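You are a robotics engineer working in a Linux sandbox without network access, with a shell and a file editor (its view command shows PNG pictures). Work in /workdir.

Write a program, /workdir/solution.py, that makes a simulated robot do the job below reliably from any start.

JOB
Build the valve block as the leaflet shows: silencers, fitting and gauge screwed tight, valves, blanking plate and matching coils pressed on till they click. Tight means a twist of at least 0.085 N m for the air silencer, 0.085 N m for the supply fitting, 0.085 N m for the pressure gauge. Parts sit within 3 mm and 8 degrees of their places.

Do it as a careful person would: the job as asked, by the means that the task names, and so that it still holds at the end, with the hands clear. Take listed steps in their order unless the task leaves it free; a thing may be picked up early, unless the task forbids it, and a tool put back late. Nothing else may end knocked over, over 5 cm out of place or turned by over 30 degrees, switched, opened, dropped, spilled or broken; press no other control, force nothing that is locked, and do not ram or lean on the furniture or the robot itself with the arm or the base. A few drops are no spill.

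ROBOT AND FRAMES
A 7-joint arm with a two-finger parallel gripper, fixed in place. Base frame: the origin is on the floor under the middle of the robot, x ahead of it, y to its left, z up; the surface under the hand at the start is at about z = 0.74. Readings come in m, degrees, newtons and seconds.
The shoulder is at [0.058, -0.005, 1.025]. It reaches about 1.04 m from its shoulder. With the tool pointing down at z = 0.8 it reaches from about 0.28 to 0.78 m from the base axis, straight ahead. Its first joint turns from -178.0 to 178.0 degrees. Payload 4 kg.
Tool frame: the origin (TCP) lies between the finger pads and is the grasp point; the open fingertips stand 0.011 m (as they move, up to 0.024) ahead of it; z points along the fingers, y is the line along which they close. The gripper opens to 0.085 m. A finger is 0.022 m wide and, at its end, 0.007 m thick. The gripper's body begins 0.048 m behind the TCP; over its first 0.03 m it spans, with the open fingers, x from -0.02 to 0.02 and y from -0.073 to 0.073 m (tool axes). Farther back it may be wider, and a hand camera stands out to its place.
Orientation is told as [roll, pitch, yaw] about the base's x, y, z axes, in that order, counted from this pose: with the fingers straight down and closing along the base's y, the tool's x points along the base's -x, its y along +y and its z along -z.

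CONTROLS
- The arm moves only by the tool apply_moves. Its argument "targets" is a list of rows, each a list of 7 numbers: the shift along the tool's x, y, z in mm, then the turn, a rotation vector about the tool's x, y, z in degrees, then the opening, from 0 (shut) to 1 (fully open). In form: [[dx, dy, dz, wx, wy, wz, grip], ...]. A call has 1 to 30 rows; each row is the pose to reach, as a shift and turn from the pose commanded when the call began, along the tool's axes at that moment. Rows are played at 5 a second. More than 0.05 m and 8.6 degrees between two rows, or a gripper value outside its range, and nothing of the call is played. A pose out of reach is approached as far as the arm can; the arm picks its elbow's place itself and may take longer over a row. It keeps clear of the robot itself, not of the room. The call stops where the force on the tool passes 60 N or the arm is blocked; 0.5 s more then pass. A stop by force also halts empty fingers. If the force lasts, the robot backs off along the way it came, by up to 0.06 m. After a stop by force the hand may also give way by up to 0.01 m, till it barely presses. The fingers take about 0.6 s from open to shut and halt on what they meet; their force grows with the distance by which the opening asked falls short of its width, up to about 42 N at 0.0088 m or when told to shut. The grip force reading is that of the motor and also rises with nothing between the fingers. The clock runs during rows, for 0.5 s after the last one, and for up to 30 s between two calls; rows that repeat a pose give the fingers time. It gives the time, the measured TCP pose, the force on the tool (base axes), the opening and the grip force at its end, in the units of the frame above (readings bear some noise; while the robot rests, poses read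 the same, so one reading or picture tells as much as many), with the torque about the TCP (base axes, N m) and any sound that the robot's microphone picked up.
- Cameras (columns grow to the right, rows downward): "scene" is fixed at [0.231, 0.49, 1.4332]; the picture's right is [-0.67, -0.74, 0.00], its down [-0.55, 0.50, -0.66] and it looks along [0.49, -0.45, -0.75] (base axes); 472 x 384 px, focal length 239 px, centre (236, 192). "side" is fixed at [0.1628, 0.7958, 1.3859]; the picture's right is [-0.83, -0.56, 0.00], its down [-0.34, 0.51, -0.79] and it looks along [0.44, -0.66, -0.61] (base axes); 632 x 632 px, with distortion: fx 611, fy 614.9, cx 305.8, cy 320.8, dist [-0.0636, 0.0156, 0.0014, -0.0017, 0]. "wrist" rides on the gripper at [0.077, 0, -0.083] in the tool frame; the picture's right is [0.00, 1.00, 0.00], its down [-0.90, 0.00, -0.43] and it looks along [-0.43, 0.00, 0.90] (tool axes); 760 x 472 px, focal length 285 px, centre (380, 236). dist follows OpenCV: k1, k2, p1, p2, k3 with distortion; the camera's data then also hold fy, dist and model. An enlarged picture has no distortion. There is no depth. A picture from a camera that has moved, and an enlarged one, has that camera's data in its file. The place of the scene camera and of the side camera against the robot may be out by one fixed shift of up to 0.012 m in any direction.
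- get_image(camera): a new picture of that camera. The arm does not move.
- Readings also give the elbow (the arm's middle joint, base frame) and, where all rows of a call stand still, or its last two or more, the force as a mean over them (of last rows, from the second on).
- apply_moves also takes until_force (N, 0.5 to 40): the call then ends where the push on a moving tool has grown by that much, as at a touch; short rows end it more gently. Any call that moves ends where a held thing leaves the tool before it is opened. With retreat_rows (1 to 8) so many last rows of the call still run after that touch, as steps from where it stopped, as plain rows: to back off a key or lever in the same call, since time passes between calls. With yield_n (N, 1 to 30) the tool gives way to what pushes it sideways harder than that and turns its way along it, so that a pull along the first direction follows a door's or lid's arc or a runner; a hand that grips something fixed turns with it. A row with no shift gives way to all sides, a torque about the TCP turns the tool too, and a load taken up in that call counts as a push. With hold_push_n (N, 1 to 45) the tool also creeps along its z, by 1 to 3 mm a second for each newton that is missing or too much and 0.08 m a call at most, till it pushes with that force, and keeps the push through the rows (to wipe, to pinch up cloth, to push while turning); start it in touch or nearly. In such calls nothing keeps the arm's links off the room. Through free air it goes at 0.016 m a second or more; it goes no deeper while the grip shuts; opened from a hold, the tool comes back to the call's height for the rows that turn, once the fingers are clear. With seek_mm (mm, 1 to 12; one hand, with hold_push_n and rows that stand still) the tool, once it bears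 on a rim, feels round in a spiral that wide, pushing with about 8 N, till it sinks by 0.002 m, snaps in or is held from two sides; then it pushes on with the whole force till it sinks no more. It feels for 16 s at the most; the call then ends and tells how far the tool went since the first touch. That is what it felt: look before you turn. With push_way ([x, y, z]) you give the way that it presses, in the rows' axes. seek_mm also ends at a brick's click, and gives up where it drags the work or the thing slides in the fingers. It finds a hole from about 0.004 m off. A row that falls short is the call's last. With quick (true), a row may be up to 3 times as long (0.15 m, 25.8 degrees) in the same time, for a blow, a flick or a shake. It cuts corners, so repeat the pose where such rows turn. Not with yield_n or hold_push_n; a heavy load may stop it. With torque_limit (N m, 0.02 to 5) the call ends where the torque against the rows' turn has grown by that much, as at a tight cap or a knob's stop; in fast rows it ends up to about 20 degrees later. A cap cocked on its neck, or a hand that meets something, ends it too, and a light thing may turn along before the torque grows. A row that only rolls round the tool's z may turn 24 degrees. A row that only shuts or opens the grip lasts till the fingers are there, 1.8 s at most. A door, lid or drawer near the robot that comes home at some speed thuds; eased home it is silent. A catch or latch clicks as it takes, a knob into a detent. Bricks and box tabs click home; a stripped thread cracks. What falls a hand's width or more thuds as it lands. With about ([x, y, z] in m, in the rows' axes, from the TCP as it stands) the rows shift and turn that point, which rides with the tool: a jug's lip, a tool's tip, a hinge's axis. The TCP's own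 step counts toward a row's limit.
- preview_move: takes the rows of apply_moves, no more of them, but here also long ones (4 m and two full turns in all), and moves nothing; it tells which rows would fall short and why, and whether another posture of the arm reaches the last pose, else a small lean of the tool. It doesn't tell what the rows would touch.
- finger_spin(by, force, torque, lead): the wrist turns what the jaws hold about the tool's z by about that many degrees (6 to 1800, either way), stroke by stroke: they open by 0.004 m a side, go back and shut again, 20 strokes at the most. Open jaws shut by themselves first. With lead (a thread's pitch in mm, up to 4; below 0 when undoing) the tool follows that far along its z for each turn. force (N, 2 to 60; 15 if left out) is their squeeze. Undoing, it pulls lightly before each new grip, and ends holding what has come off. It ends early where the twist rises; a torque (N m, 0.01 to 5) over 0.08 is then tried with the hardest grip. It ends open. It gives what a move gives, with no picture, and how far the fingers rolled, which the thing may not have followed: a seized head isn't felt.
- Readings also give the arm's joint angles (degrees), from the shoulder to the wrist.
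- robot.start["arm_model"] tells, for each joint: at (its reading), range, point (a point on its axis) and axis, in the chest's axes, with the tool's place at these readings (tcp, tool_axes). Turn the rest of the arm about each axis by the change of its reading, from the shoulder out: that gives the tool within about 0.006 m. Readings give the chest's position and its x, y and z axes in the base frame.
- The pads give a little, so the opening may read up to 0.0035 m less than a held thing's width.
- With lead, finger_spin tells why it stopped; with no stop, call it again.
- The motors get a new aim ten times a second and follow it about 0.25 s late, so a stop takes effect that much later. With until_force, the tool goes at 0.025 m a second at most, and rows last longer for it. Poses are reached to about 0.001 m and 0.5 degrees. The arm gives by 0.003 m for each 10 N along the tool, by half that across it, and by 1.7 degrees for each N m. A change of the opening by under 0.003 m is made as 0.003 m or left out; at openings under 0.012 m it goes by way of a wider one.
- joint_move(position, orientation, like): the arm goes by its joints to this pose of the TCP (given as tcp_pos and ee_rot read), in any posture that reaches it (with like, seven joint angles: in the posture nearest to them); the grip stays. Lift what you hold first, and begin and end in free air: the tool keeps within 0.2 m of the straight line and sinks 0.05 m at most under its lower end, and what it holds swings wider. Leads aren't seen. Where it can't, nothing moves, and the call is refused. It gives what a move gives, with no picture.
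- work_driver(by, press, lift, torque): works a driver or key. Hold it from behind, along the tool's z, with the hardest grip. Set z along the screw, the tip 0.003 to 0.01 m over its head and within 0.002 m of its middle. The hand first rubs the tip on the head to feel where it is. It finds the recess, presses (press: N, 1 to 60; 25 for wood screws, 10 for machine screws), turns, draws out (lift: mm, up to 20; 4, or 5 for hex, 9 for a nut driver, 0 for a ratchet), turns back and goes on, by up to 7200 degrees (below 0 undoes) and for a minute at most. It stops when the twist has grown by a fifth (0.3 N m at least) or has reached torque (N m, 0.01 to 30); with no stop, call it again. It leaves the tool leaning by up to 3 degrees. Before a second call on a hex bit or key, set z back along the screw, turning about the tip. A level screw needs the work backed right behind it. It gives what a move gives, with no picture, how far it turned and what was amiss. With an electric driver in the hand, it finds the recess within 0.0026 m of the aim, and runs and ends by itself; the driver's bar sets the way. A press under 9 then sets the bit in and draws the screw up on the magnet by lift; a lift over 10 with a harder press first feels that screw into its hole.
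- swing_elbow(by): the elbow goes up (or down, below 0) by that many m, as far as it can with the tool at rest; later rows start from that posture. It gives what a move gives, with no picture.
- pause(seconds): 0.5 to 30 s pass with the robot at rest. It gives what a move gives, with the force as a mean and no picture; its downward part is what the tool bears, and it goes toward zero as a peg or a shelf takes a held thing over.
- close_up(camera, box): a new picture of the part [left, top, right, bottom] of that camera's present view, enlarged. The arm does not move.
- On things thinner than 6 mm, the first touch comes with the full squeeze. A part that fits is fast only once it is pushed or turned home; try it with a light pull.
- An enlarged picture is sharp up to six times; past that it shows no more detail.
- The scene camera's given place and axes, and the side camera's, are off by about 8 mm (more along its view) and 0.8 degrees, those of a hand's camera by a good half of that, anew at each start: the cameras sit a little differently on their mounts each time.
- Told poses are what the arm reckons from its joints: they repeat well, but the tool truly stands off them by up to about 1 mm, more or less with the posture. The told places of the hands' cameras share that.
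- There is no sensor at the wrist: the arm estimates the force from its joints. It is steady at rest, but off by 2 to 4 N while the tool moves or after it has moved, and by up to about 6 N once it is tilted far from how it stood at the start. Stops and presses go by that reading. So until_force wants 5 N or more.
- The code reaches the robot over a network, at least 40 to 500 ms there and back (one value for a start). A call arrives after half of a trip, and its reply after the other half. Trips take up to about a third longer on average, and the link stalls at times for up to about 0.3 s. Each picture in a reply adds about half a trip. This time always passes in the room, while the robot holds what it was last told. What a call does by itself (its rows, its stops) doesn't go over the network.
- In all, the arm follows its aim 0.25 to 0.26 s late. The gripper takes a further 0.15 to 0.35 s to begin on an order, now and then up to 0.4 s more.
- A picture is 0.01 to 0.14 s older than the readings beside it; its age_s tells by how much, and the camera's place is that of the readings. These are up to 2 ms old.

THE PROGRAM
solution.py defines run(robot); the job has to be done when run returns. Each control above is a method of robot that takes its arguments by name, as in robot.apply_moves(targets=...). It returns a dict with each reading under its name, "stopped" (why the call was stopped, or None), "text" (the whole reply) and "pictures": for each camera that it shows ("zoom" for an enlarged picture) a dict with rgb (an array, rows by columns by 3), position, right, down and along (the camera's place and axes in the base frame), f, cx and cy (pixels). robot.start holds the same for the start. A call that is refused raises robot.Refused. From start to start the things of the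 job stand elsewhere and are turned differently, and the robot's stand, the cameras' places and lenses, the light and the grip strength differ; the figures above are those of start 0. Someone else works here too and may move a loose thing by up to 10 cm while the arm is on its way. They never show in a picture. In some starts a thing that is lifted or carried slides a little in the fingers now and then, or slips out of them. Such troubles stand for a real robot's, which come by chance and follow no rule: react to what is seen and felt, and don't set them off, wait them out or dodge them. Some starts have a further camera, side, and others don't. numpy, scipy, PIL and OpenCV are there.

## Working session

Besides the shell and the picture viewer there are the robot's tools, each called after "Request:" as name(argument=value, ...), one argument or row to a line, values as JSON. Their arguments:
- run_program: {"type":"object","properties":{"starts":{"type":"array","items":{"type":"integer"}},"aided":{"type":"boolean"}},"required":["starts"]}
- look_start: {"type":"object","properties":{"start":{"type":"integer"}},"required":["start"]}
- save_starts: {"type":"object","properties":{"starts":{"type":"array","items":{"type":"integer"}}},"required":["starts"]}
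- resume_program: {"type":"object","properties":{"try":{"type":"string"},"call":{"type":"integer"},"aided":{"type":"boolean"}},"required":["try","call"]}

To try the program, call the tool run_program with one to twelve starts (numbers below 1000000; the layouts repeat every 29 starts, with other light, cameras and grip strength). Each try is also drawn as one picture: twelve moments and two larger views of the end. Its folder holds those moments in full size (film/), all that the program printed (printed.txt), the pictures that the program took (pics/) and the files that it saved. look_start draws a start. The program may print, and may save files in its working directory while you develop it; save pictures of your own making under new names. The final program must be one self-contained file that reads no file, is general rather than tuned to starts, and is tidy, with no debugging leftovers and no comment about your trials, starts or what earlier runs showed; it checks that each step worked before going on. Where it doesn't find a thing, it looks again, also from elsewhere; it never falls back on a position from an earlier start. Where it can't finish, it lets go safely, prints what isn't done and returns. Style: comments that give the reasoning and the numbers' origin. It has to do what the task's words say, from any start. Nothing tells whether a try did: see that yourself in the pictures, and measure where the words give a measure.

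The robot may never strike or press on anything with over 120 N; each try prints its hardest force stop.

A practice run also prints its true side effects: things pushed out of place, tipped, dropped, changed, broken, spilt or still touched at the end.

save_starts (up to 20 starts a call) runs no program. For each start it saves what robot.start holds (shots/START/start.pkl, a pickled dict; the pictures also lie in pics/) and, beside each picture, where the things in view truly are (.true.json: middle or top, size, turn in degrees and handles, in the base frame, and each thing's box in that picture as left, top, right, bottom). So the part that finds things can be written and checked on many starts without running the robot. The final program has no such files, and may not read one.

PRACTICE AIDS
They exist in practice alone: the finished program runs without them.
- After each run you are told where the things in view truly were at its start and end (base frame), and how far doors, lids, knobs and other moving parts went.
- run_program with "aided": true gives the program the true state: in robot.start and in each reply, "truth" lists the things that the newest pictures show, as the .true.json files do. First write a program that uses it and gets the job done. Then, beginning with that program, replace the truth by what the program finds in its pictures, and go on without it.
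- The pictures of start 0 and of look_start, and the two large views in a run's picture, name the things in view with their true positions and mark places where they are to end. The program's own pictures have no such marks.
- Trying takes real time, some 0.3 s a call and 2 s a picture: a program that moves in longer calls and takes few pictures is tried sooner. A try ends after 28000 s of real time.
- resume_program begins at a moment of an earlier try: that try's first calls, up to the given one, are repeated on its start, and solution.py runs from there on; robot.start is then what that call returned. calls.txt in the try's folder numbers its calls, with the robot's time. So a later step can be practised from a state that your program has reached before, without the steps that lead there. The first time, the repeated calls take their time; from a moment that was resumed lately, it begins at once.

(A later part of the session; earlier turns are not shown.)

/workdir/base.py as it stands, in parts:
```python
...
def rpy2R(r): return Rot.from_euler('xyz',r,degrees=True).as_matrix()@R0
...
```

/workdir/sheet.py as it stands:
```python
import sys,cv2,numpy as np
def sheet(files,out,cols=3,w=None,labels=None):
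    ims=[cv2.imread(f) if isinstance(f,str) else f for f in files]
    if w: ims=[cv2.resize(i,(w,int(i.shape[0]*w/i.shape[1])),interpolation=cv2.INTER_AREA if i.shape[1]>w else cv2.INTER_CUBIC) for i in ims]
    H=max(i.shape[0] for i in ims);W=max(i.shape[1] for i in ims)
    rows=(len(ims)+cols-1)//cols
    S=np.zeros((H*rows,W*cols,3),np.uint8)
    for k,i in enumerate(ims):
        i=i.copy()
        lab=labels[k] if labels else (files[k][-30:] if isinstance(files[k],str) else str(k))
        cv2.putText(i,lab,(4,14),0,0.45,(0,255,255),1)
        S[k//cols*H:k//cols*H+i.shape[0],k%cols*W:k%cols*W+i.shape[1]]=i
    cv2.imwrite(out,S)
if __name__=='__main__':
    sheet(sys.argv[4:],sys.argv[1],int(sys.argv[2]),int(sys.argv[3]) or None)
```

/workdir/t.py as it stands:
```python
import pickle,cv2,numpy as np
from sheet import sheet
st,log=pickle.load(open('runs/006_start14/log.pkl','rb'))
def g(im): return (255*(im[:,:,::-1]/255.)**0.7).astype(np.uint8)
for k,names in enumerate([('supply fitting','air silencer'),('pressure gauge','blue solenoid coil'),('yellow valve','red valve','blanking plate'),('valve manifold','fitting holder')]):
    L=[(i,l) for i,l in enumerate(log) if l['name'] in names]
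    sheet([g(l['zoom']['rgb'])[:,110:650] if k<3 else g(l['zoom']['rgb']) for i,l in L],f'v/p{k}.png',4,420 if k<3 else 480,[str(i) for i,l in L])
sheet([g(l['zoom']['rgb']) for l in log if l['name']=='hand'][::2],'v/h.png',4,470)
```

View /workdir/v/a.png

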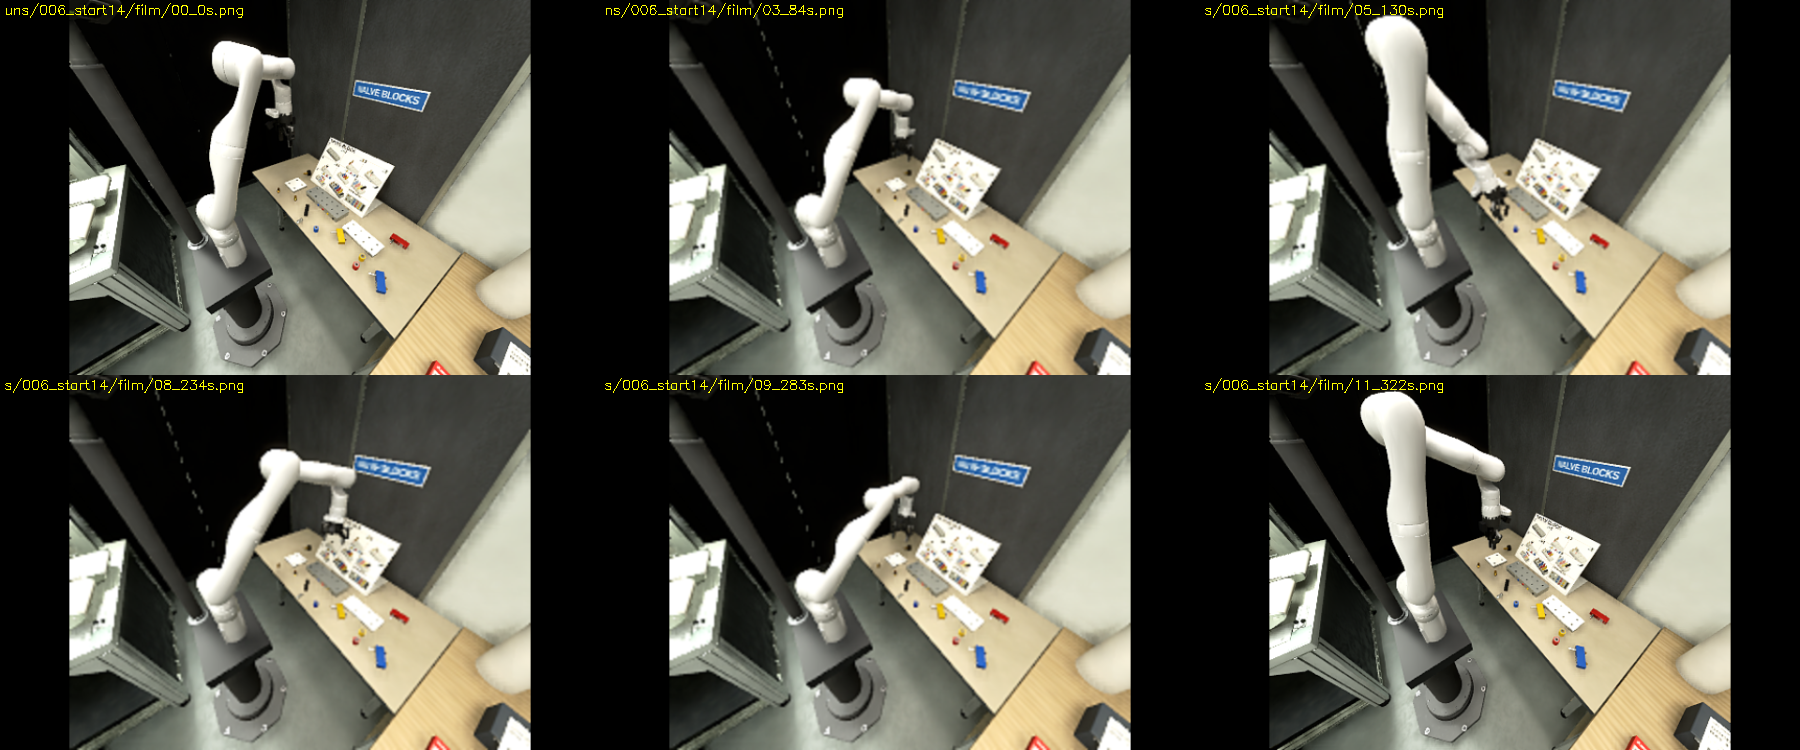

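View /workdir/v/p0.png

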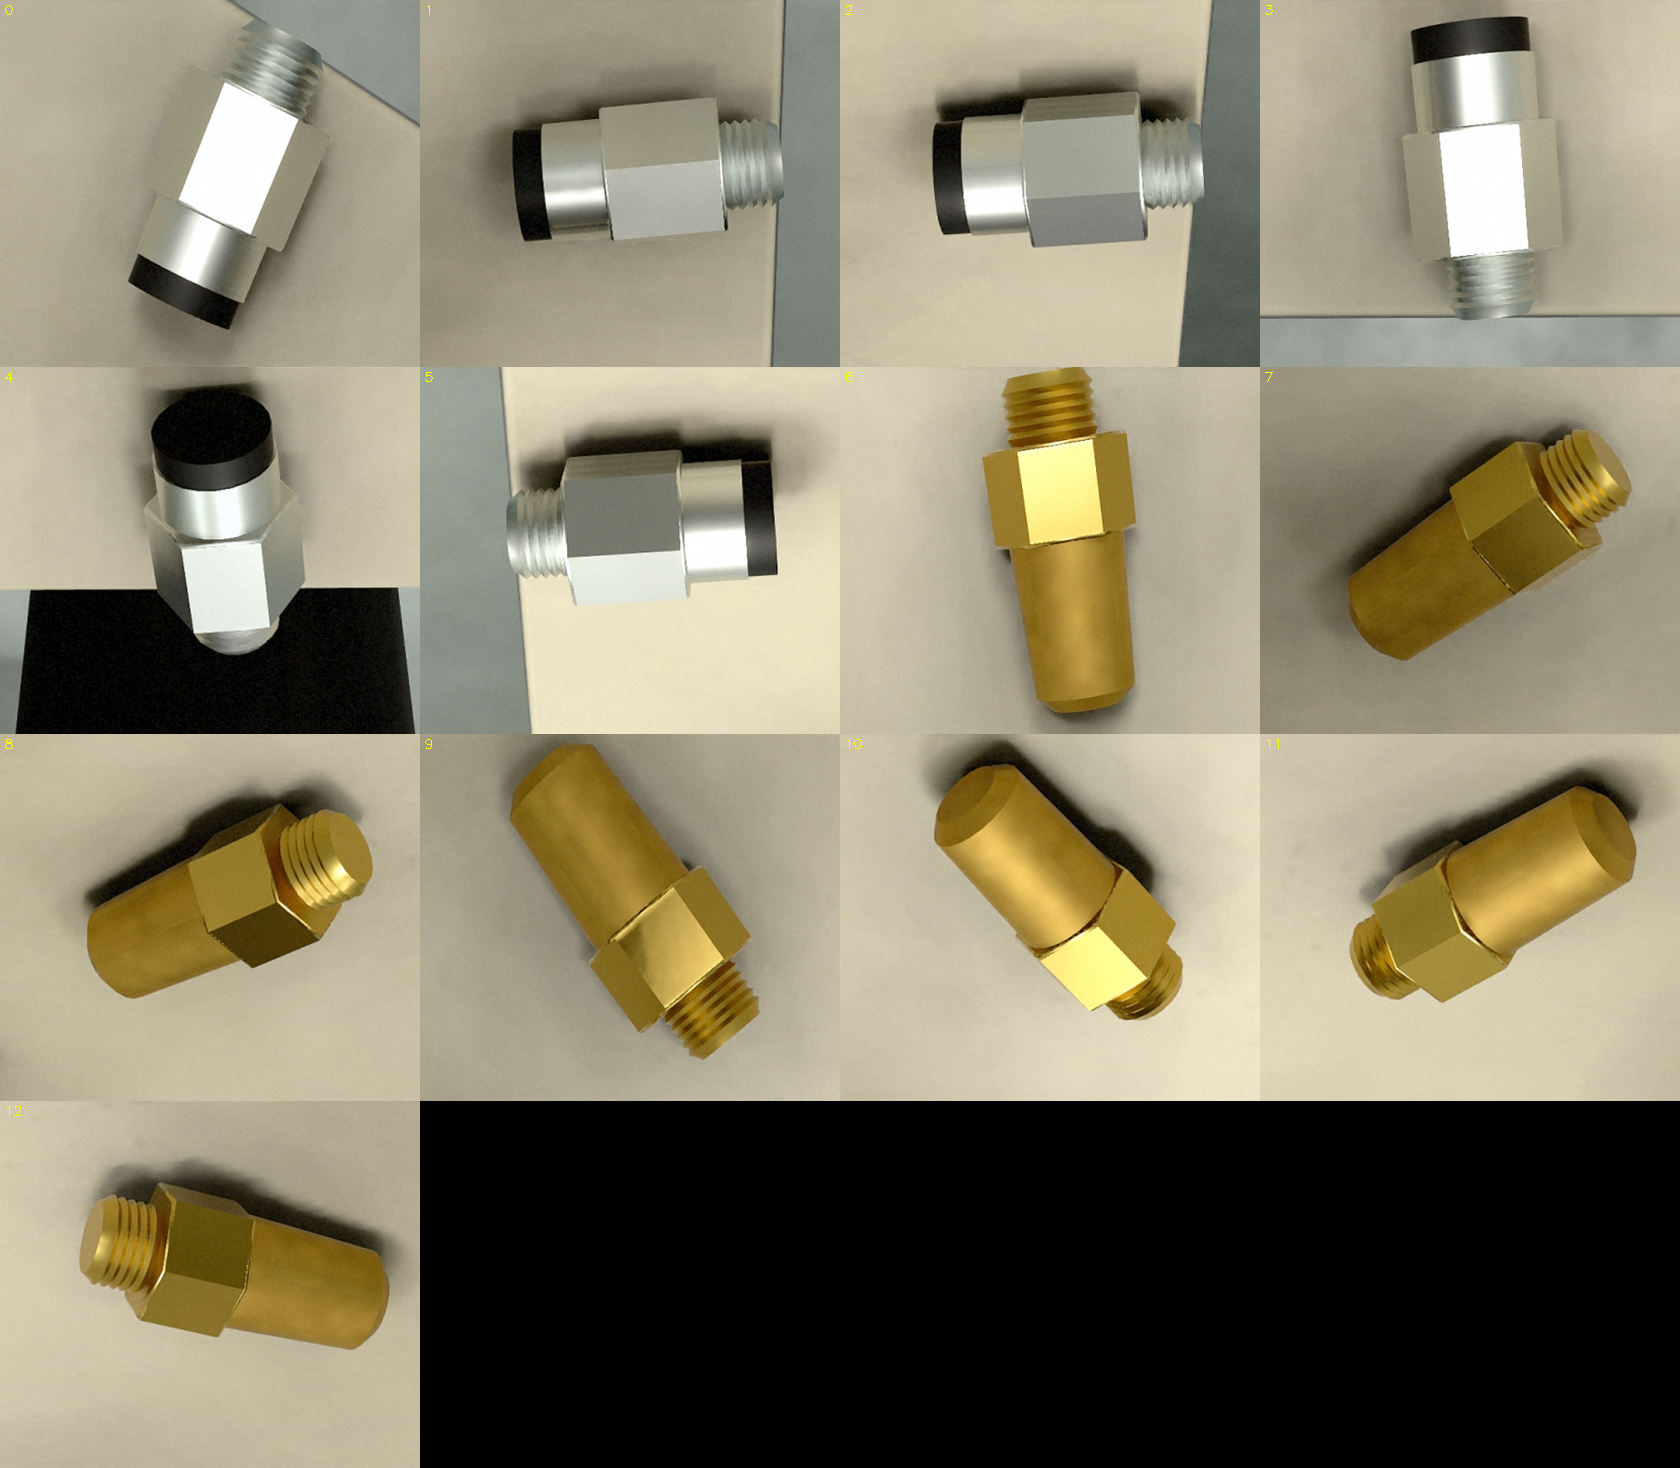

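View /workdir/v/p1.png

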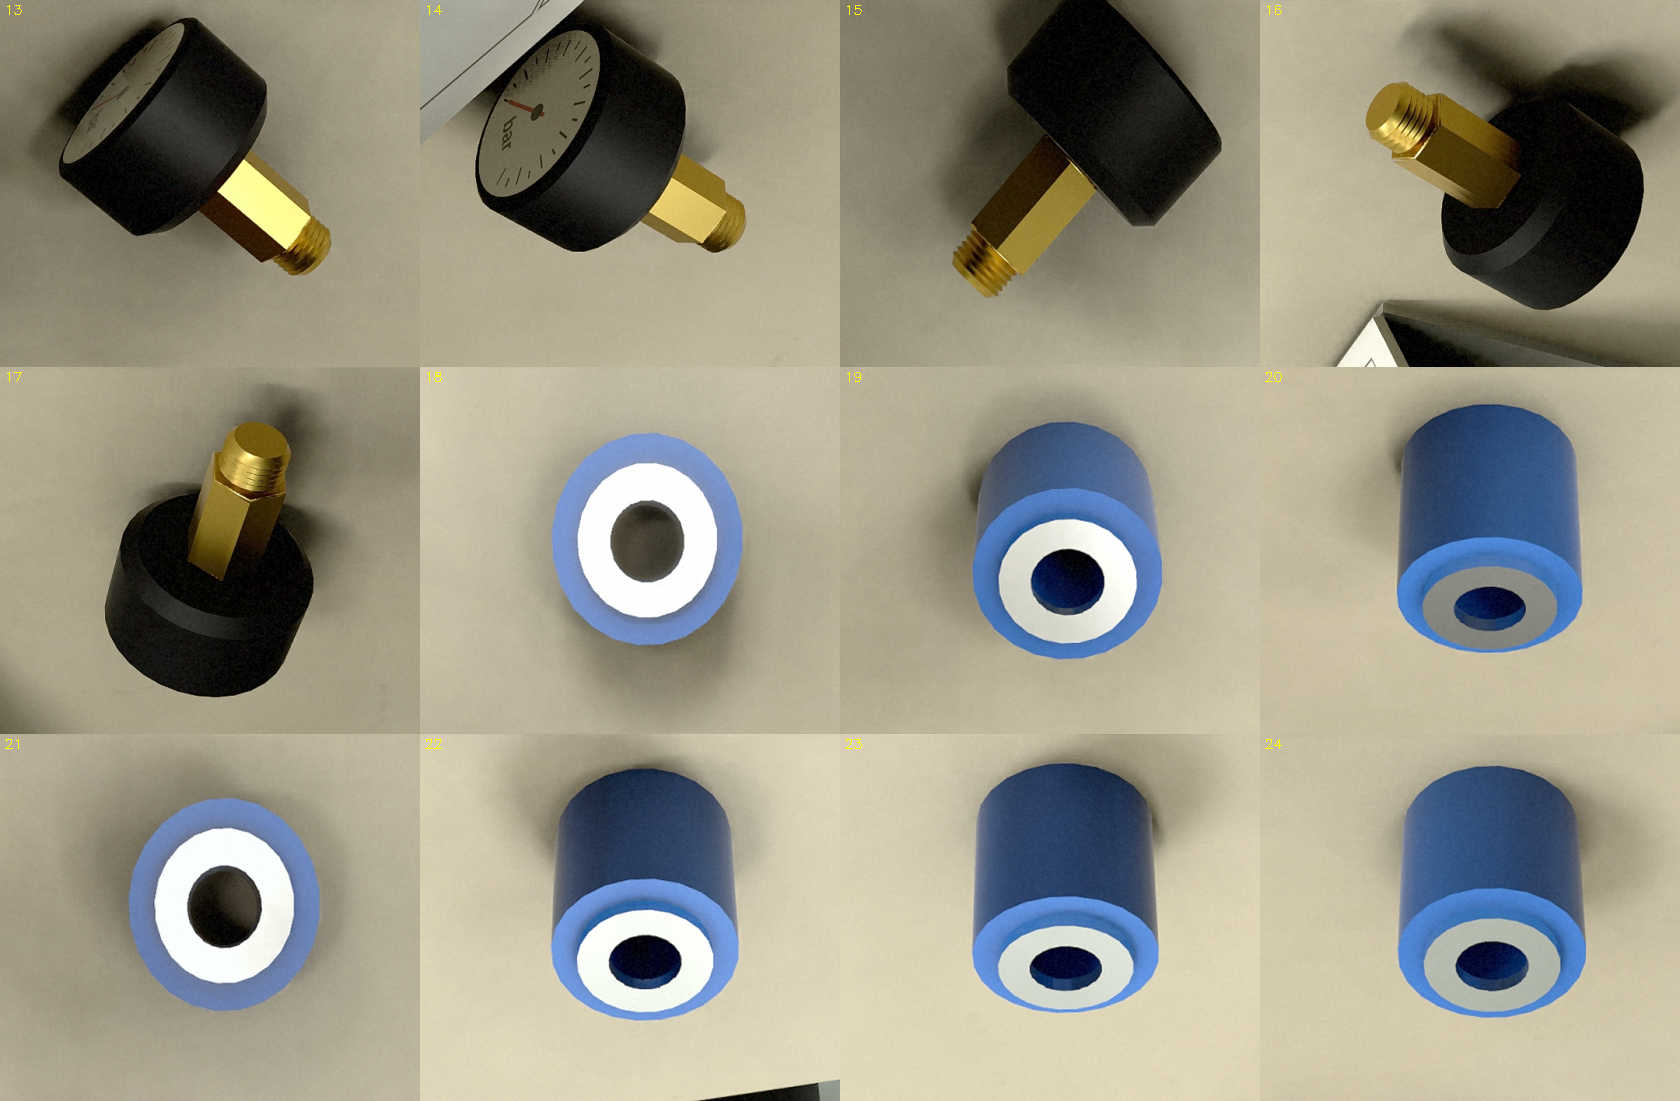

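View /workdir/v/p2.png

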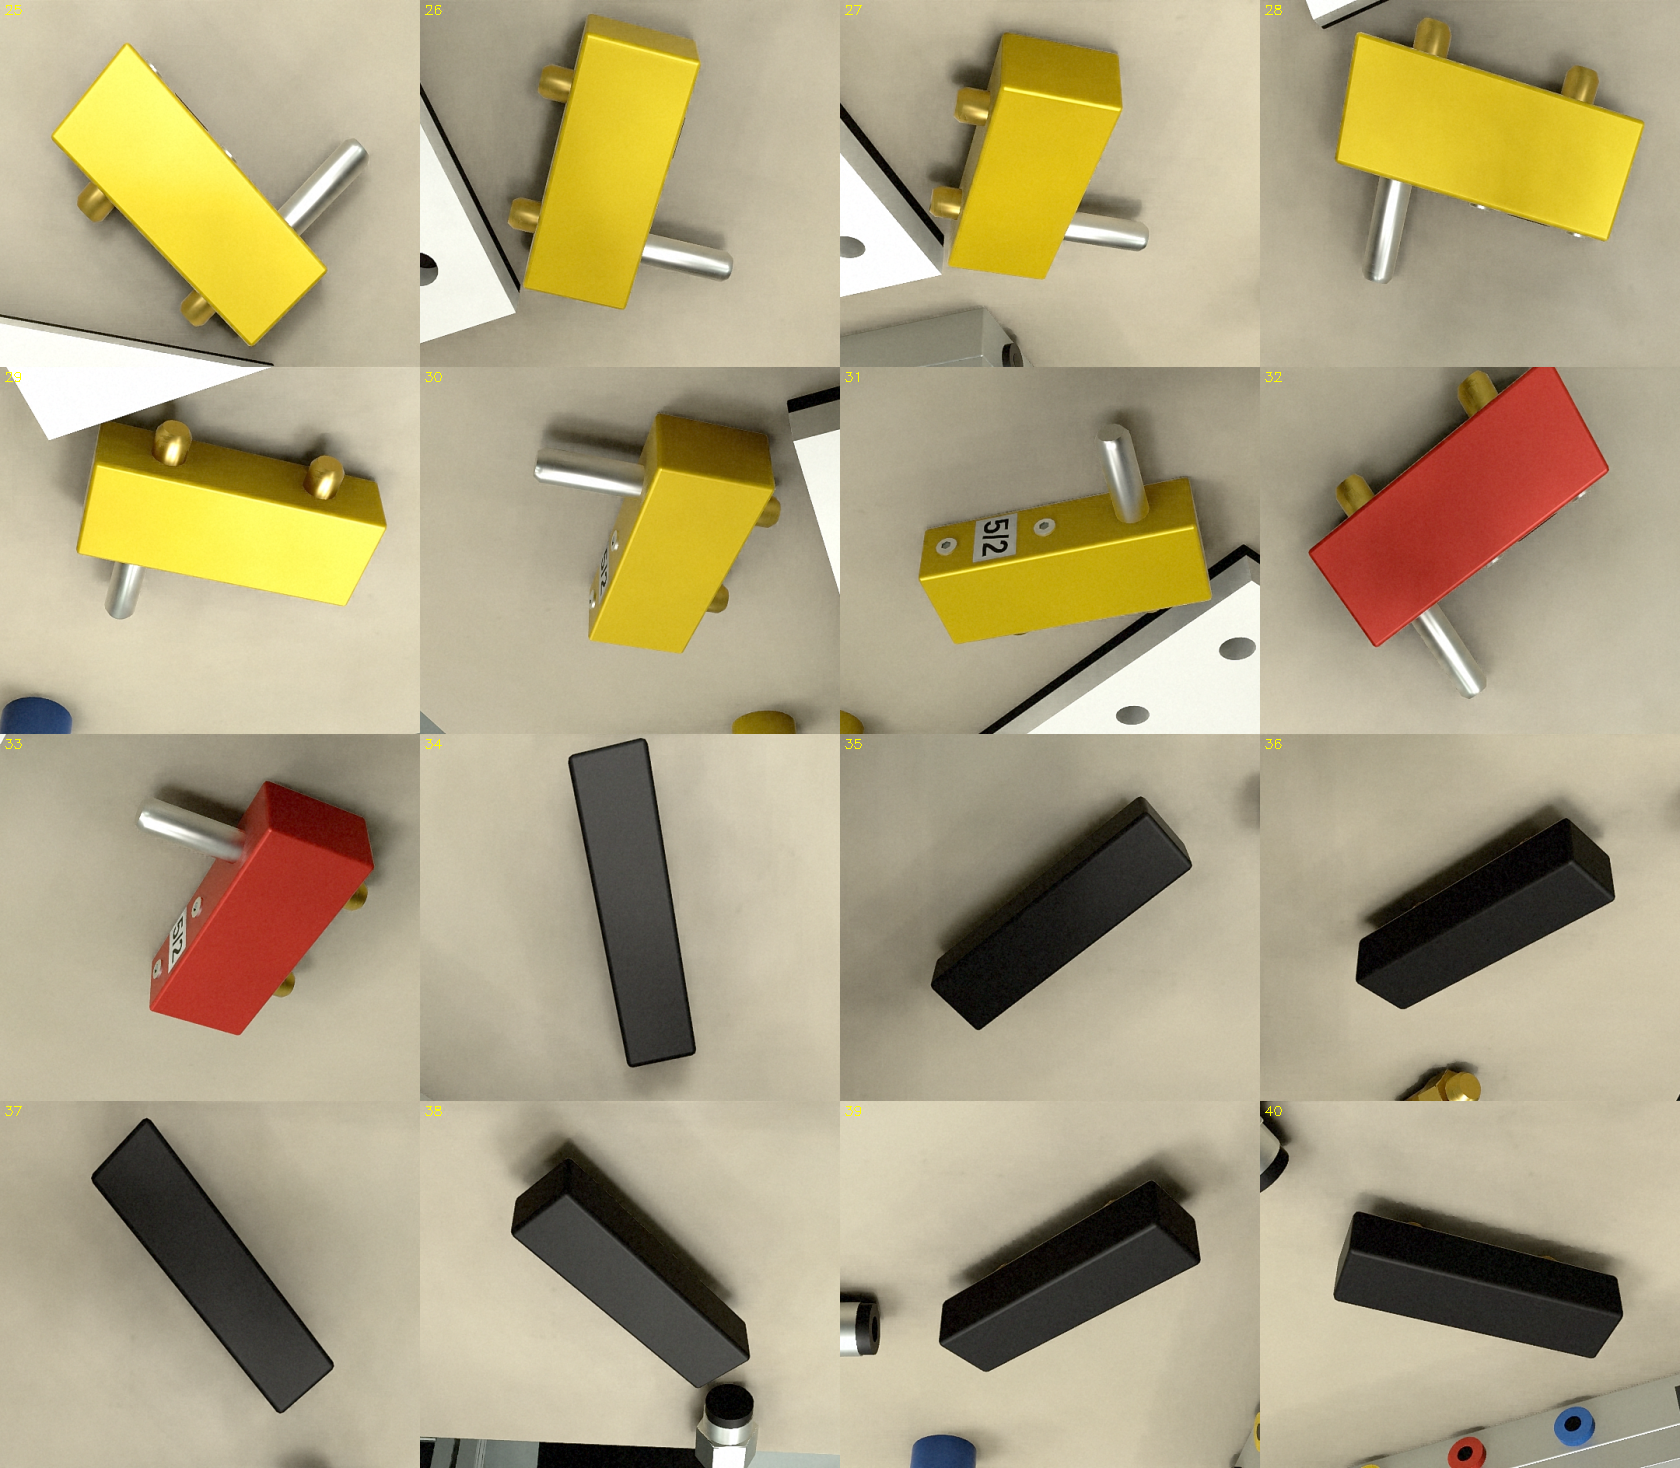

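View /workdir/v/p3.png

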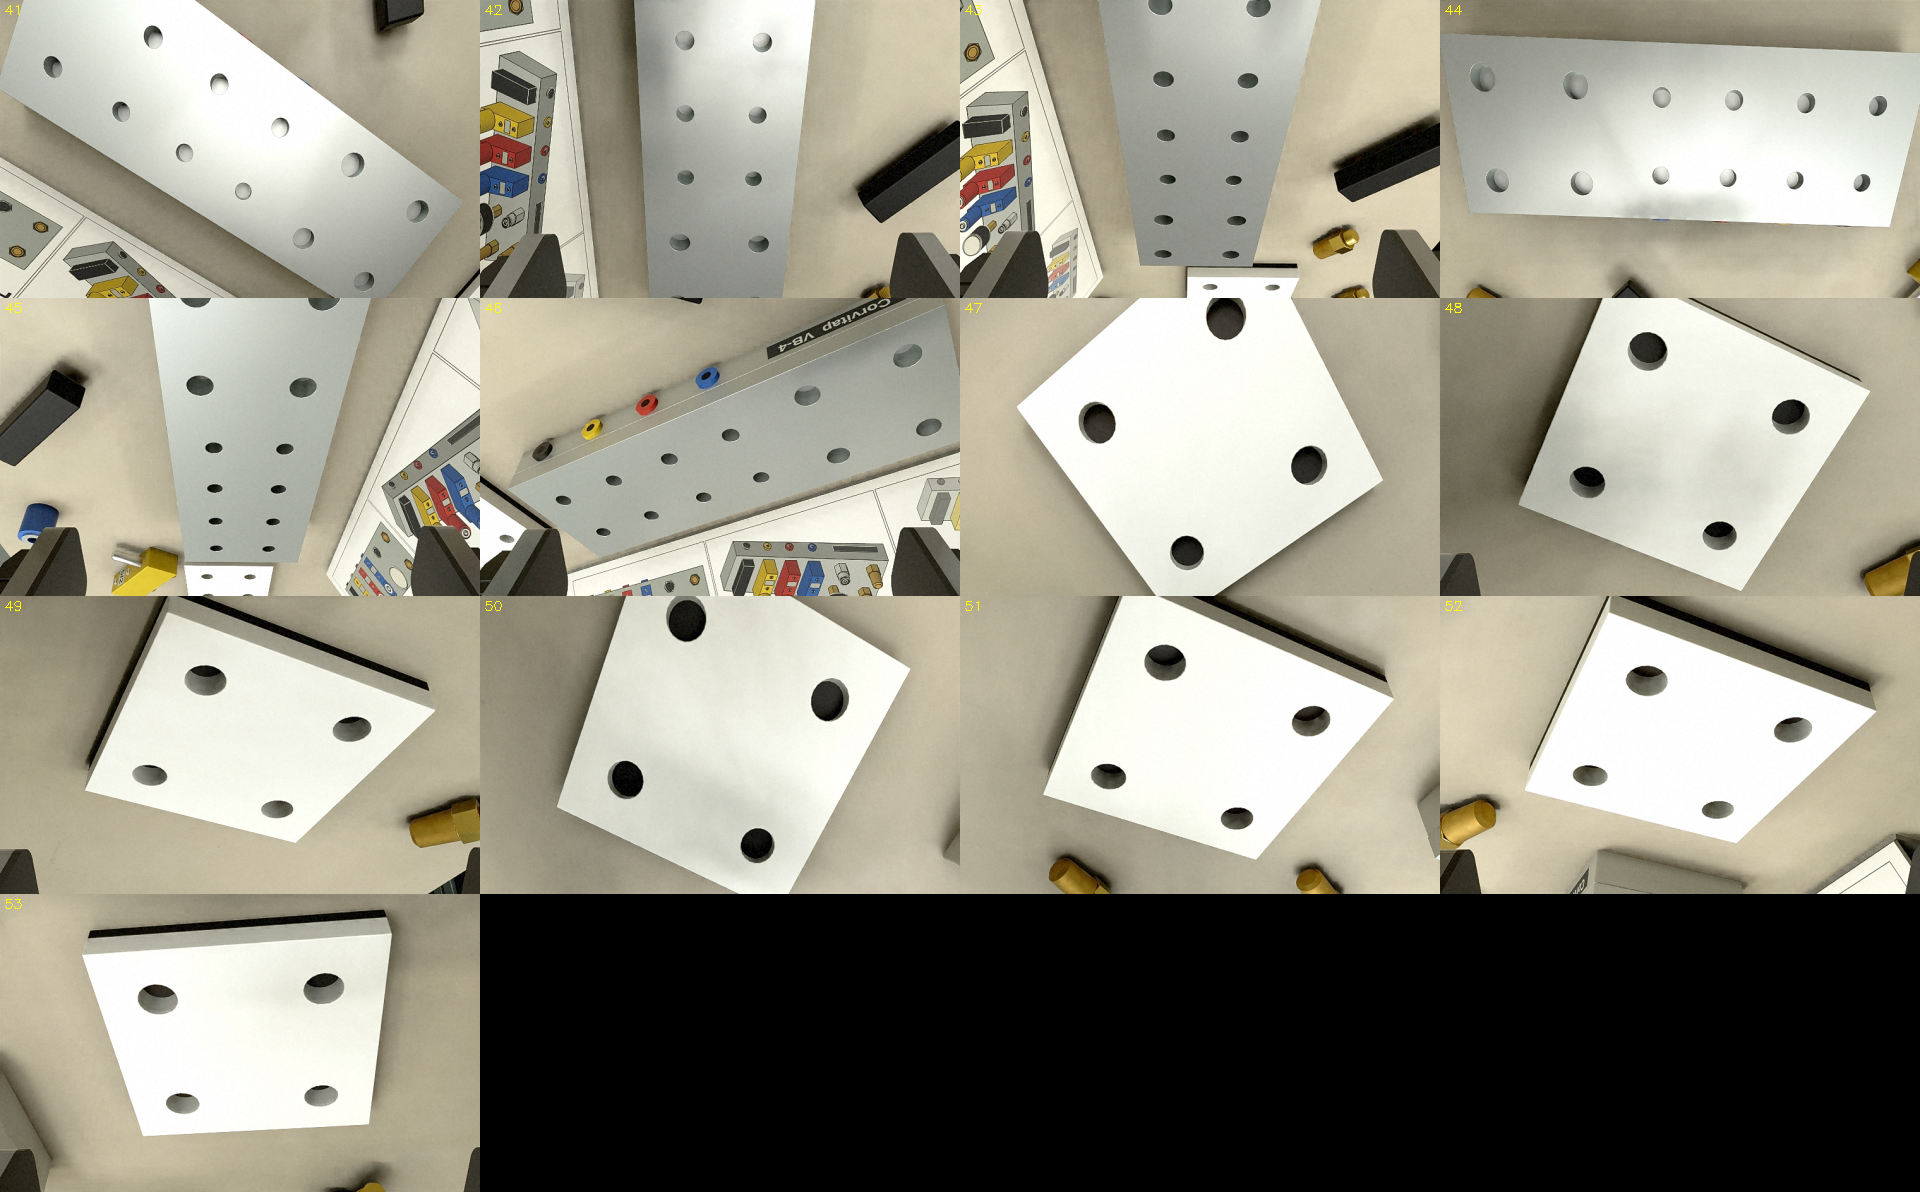

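View /workdir/v/h.png

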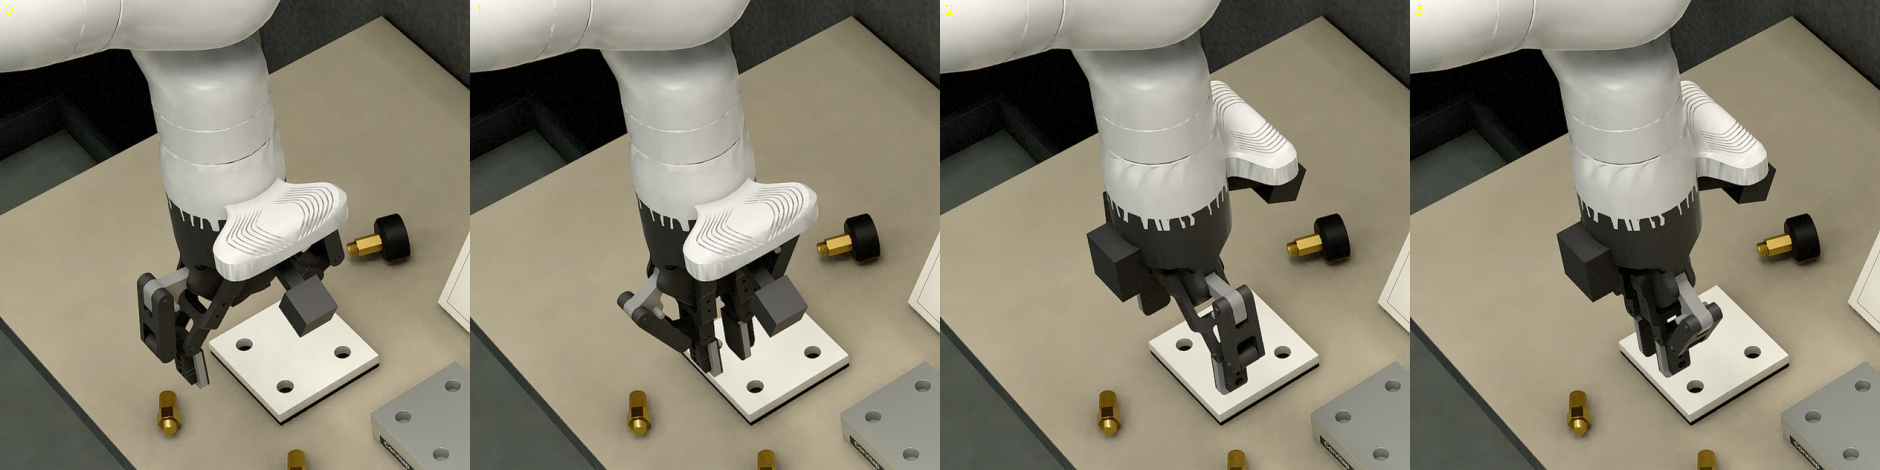

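```bash
cd /workdir
cat base.py > t.py; cat >> t.py <<'E'
np.set_printoptions(suppress=True,precision=4,linewidth=150)
def rel(r,pic):
    R=rpy2R(r['ee_rot']); C=np.array([pic['right'],pic['down'],pic['along']]).T
    return R.T@(pic['position']-r['tcp_pos']),(R.T@C).T.ravel()
st,log=pickle.load(open('runs/006_start14/log.pkl','rb'))
for l in log[:54:9]: print(*rel(l['r'],l['zoom']),l['zoom']['f'],l['r']['tcp_pos'],l['r']['ee_rot'])
for s in range(6):
    d=pickle.load(open(f'shots/{s}/start.pkl','rb')); print(*rel(d,d['pictures']['wrist']))
E
python3 t.py
```

```text
[ 0.0771  0.0002 -0.0818] [-0.0007  1.     -0.001  -0.9021 -0.001  -0.4315 -0.4315  0.0007  0.9021] 2025.3 [0.4588, 0.0378, 0.9053] [-0.1, -0.2, 29.8]
[ 0.0765  0.0003 -0.0815] [-0.0031  1.      0.0003 -0.9035 -0.0028 -0.4286 -0.4287 -0.0016  0.9034] 2025.3 [0.3965, 0.1303, 0.9045] [0.0, -0.1, -161.7]
[ 0.0771  0.0001 -0.0813] [-0.0019  1.     -0.0013 -0.902  -0.0023 -0.4319 -0.4319  0.0004  0.902 ] 2039.2 [0.5011, -0.0651, 0.9102] [-0.3, 0.1, 18.6]
[ 0.0771  0.0004 -0.0811] [-0.0008  1.      0.0009 -0.9021 -0.0004 -0.4316 -0.4316 -0.0012  0.9021] 1121.6 [0.463, -0.2538, 0.8616] [0.0, -25.0, 69.8]
[ 0.077   0.0001 -0.0815] [ 0.0004  1.0001  0.0013 -0.902   0.0008 -0.4317 -0.4318 -0.001   0.9019] 1121.6 [0.4687, -0.0441, 0.8634] [0.1, -24.9, 94.3]
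[ 0.0776 -0.0001 -0.0816] [-0.002   1.     -0.0017 -0.9028 -0.0026 -0.43   -0.4301  0.0007  0.9028] 731.5 [0.582, 0.1294, 0.8932] [0.0, -24.9, -88.2]
[ 0.077   0.     -0.0815] [-0.0003  1.      0.0021 -0.9023  0.0006 -0.431  -0.431  -0.002   0.9023]
[ 0.0772  0.0001 -0.0818] [-0.0003  1.      0.0002 -0.9032 -0.0002 -0.4292 -0.4292 -0.0003  0.9032]
[ 0.077  -0.0004 -0.0813] [ 0.0005  1.      0.0008 -0.9026  0.0008 -0.4304 -0.4304 -0.0006  0.9026]
[ 0.0765 -0.0002 -0.0814] [-0.0008  1.      0.0006 -0.9022 -0.0004 -0.4313 -0.4313 -0.0008  0.9022]
[ 0.0766 -0.0004 -0.0818] [-0.0005  1.     -0.0017 -0.9027 -0.0011 -0.4303 -0.4303  0.0014  0.9027]
[ 0.0771  0.0001 -0.0819] [ 0.0005  1.     -0.0012 -0.9031 -0.0001 -0.4295 -0.4295  0.0013  0.9031]
```

```bash
cd /workdir; cat base.py > m1.py; cat >> m1.py <<'E'
from scipy.optimize import least_squares
np.set_printoptions(suppress=True,precision=4,linewidth=150)
st,log=pickle.load(open('runs/006_start14/log.pkl','rb'))
def rel(r,pic):
    R=rpy2R(r['ee_rot']); C=np.array([pic['right'],pic['down'],pic['along']]).T
    return np.r_[R.T@(pic['position']-r['tcp_pos']),(R.T@C).T.ravel()]
A=np.array([rel(l['r'],l['zoom']) for l in log[:54]]); print(A.mean(0),A.std(0))
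def cam(pic,cal):
    C=np.array([pic['right'],pic['down'],pic['along']]).T; u,_,v=np.linalg.svd(C); C=u@v
    return pic['position']+C@cal[:3],C@Rot.from_rotvec(cal[3:6]).as_matrix()
def proj(pic,cal,P):
    c,C=cam(pic,cal); d=(P-c)@C
    return d[...,:2]/d[...,2:]*pic['f']+[pic['cx']-.5,pic['cy']-.5]
def rect(pic,cal,o,ex,ey,w,h,s):
    X,Y=np.meshgrid(np.arange(-w/2,w/2,s),np.arange(-h/2,h/2,s)); uv=proj(pic,cal,np.array(o)+X[...,None]*np.array(ex)+Y[...,None]*np.array(ey)).astype(np.float32)
    return cv2.remap(pic['rgb'],uv[...,0],uv[...,1],cv2.INTER_CUBIC)
E
cp m1.py t.py; cat >> t.py <<'E'
from sheet import sheet
cal=np.zeros(6)
ims=[rect(log[i]['pic'],cal,[.586,.02,.772],[0,1,0],[1,0,0],.3,.12,.0005)[:,:,::-1] for i in (41,44,46)]+[rect(log[i]['zoom'],cal,[.543,.26,.755],[0,1,0],[1,0,0],.3,.12,.0005)[:,:,::-1] for i in (47,48,50)]
sheet(ims,'v/a.png',2)
E
python3 t.py
```

```text
[ 0.0771  0.0001 -0.0815 -0.0016  1.      0.0006 -0.9027 -0.0012 -0.4303 -0.4303 -0.0012  0.9027] [0.0005 0.0003 0.0002 0.0009 0.     0.0013 0.0007 0.0012 0.0014 0.0014 0.0011 0.0007]
```

View /workdir/v/a.png

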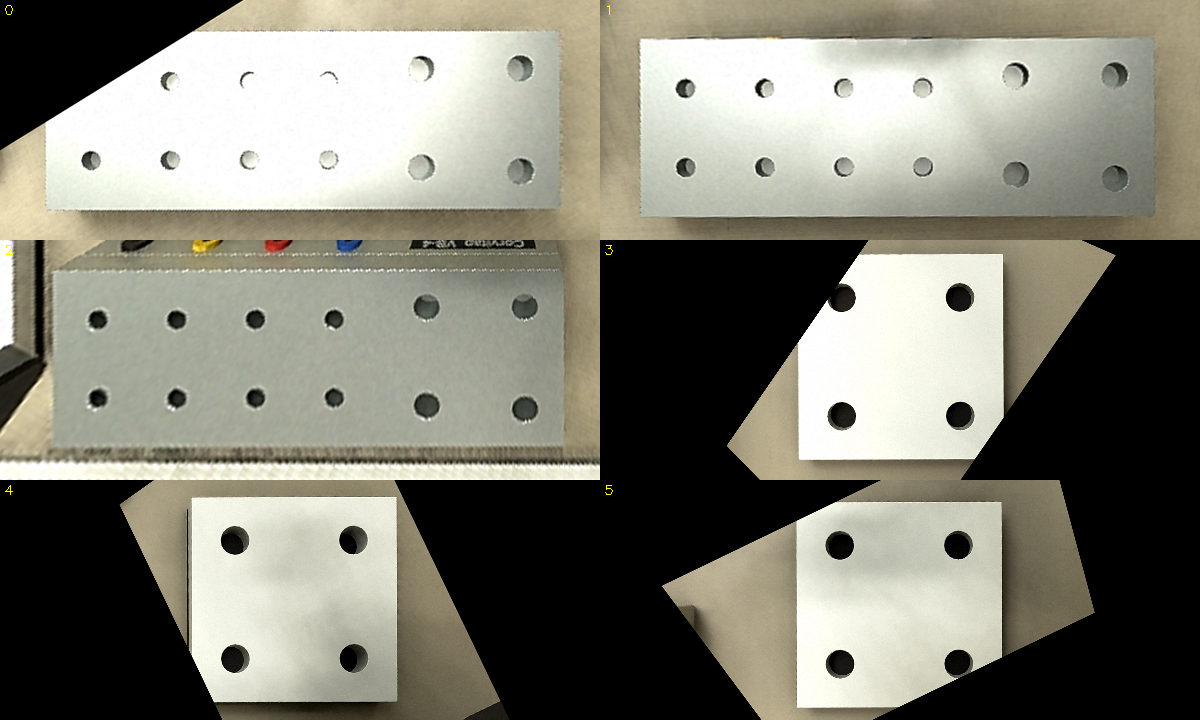

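```bash
cd /workdir; cat >> m1.py <<'E'
def prep(pic):
    if 'img' not in pic: pic['img']=cv2.GaussianBlur(np.sqrt(pic['rgb'].astype(np.float32)/255),(0,0),0.9)
    return pic['img']
def search(pic,uv,n,rad):
    img=prep(pic); k=np.arange(-rad-1,rad+1.01,0.5); t=n[:,::-1]*[1,-1]
    pr=0
    for o in (-1.5,0,1.5):
        q=(uv[:,None]+o*t[:,None]+k[None,:,None]*n[:,None]).astype(np.float32); pr=pr+cv2.remap(img,q[...,0],q[...,1],cv2.INTER_LINEAR,borderMode=cv2.BORDER_REPLICATE)/3
    g=np.linalg.norm(pr[:,2:]-pr[:,:-2],axis=2); k=k[1:-1]
    i=np.clip((g*np.exp(-(k/rad)**2/2)).argmax(1),1,len(k)-2); r=np.arange(len(i))
    a,b,c=g[r,i-1],g[r,i],g[r,i+1]; off=k[i]+0.5*np.clip((a-c)/(2*(a-2*b+c)-1e-9),-1,1)
    H,W=img.shape[:2]; ok=(b>0.012)&(uv[:,0]>rad)&(uv[:,1]>rad)&(uv[:,0]<W-rad)&(uv[:,1]<H-rad)
    return off,ok
def circ(c,r,n=24):
    a=np.arange(n)*2*np.pi/n; e=np.c_[np.cos(a),np.sin(a),0*a]; return c+r*e,np.c_[-np.sin(a),np.cos(a),0*a]
def rectg(a,b,n=20):
    s=np.linspace(-.92,.92,n); o=np.ones(n); z=0*s
    return np.vstack([np.c_[a*s,b*o,z],np.c_[a*s,-b*o,z],np.c_[a*o,b*s,z],np.c_[-a*o,b*s,z]]),np.vstack([np.c_[o,z,z]]*2+[np.c_[z,o,z]]*2)
def place(L,x):
    R=Rot.from_euler('z',x[3]).as_matrix(); return np.vstack([l[0] for l in L])@R.T+x[:3],np.vstack([l[1] for l in L])@R.T
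def efit(fun,x,views,rads,calf,verbose=True,reg=None):
    for rad in rads:
        obs=[]
        for j,(key,pic) in enumerate(views):
            P,T=fun(x,key,pic); uv=proj(pic,calf(x,j),P); t=proj(pic,calf(x,j),P+1e-4*T)-uv; t/=np.linalg.norm(t,axis=1)[:,None]+1e-12; n=t[:,::-1]*[1,-1]
            sc=pic['f']/np.linalg.norm(P.mean(0)-pic['position'])/1000
            off,ok=search(pic,uv,n,max(2,rad*sc)); obs.append((uv+off[:,None]*n,n,ok,sc))
        def res(x):
            return np.concatenate([(((proj(pic,calf(x,j),fun(x,key,pic)[0])-o[0])*o[1]).sum(1)/o[3])[o[2]] for j,((key,pic),o) in enumerate(zip(views,obs))]+([reg(x)] if reg else []))
        s=least_squares(res,x,loss='cauchy',f_scale=rad/4,x_scale=1e-3,max_nfev=8); x=s.x
    if verbose: print('median res mm',np.median(np.abs(s.fun)),len(s.fun))
    return x
E
cp m1.py t.py; cat >> t.py <<'E'
# x: cal6, man xyz yaw, holder xyz yaw, geometry
x=np.r_[np.zeros(6),.586,.02,.772,-np.pi/2,.543,.26,.755,0, .13,.045,-.1095,-.0595,-.0125,.0275,.0675,.1075,.026,.02,.0066,.0047, .052,.03,.007]
def fun(x,key,pic):
    g=x[14:]
    if key=='m': return place([rectg(g[0],g[1])]+[circ([g[2+i],s*g[8+(i>1)],0],g[10+(i>1)]) for i in range(6) for s in(-1,1)],x[6:10])
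    return place([rectg(g[12],g[12])]+[circ([a*g[13],b*g[13],0],g[14]) for a in(-1,1) for b in(-1,1)],x[10:14])
views=[('m',log[i]['zoom']) for i in range(41,47)]+[('h',log[i]['zoom']) for i in range(47,54)]
def fun0(y,key,pic): return fun(np.r_[y,x[14:]],key,pic)
y=efit(fun0,x[:14],views,[5,4,3,2,1.5],lambda x,j:x[:6]); x[:14]=y
x=efit(fun,x,views,[2,1.5,1,.7,.5],lambda x,j:x[:6])
print(x[:3]*1000,np.degrees(x[3:6])); print(x[6:14]); print(x[14:]*1000)
np.save('cal14.npy',x)
for v in views:
    d=efit(lambda y,k,p:fun(np.r_[x[:6],x[6:10]+np.r_[y,0,0],x[10:14]+np.r_[y,0,0],x[14:]],k,p),np.zeros(2),[v],[1,.5],lambda y,j:x[:6],False); print((d*1000).round(2),end=' ')
E
python3 t.py
```

```text
[ 0.0771  0.0001 -0.0815 -0.0016  1.      0.0006 -0.9027 -0.0012 -0.4303 -0.4303 -0.0012  0.9027] [0.0005 0.0003 0.0002 0.0009 0.     0.0013 0.0007 0.0012 0.0014 0.0014 0.0011 0.0007]
median res mm 0.1741380265230877 3056
median res mm 0.12005419377383747 3049
[-1.6157  1.4381  0.1908] [ 0.0044 -0.1058  0.1239]
[ 0.5882  0.0203  0.7699 -1.571   0.5432  0.2603  0.7528 -0.0001]
[ 129.7127   44.9128 -109.8422  -59.9331  -13.0482   26.8939   66.8279  106.8414   25.9512   19.9668    6.5921    4.89     51.8722   29.9747
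    7.1468]
[-0.02  0.03] [0.13 0.07] [-0.3   0.44] [ 0.04 -0.09] [0.14 0.01] [-0.42 -0.01] [0.22 0.02] [-0.01 -0.05] [-0.25 -0.17] [-0.09  0.1 ] [-0.05  0.07] [0.   0.05] [ 0.18 -0.09] 
```

```bash
cd /workdir; cat >> t.py <<'E'
x=efit(fun,x,views,[1,1,.7,.5],lambda x,j:x[:6],reg=lambda x:np.r_[(x[8]-.772)*1e3*np.ones(300)*.2])
x[8]+=.0021;x[12]+=.0021
x=efit(lambda y,k,p:fun(np.r_[y[:8],.772,y[9:]],k,p),x,views,[3,2,1,1,.7,.5],lambda x,j:x[:6])
print(x[:3]*1000,np.degrees(x[3:6])); print(x[6:14]); print(x[14:]*1000)
np.save('cal14.npy',x)
E
python3 t.py | tail -5; cp m1.py t.py; cat >> t.py <<'E'
from sheet import sheet
cal=np.load('cal14.npy')[:6]
def show(i,ang,z,w,h,s,d=(0,0)):
    l=log[i]; c=np.array(l['t']['centre']); c[2]=z; a=np.radians(l['t']['yaw']+ang); ex=np.array([np.cos(a),np.sin(a),0]); ey=np.array([np.sin(a),-np.cos(a),0])
    im=(255*(rect(l['zoom'],cal,c,ex,ey,w,h,s)[:,:,::-1]/255.)**.6).astype(np.uint8).copy()
    for k in range(-int(w*500),int(w*500)+1):
        u=int(round((k/1000+w/2)/s)); 
        if k%5==0: cv2.line(im,(u,0),(u,im.shape[0]),(0,0,255) if k%10==0 else (0,160,0),1); cv2.putText(im,str(k),(u+1,im.shape[0]-3),0,.4,(255,255,255),1)
    for k in range(-int(h*500),int(h*500)+1):
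        u=int(round((k/1000+h/2)/s)); 
        if k%5==0: cv2.line(im,(0,u),(im.shape[1],u),(0,0,255) if k%10==0 else (0,160,0),1); cv2.putText(im,str(k),(0,u-2),0,.4,(255,255,255),1)
    return im
sheet([show(3,90,.749,.056,.044,.0001),show(9,90,.7485,.056,.044,.0001),show(15,90,.76,.056,.044,.0001),show(28,90,.75,.098,.077,.000175),show(18,0,.766,.056,.044,.0001),show(37,90,.764,.098,.077,.000175)],'v/a.png',3)
E
python3 t.py
```

```text
median res mm 0.14341254187565194 3051
[-1.5224  2.9049 -2.7341] [ 0.0144 -0.1484  0.1738]
[      0.5882       0.0203 -113743.1678      -1.5722       0.5432       0.2603       0.7547      -0.0014]
[ 130.2954   45.1116 -110.3908  -60.3661  -13.1569   26.9767   67.0952  107.3457   26.0806   20.0638    6.5678    4.9016   52.189    30.1833
    7.1936]
[ 0.0771  0.0001 -0.0815 -0.0016  1.      0.0006 -0.9027 -0.0012 -0.4303 -0.4303 -0.0012  0.9027] [0.0005 0.0003 0.0002 0.0009 0.     0.0013 0.0007 0.0012 0.0014 0.0014 0.0011 0.0007]
```

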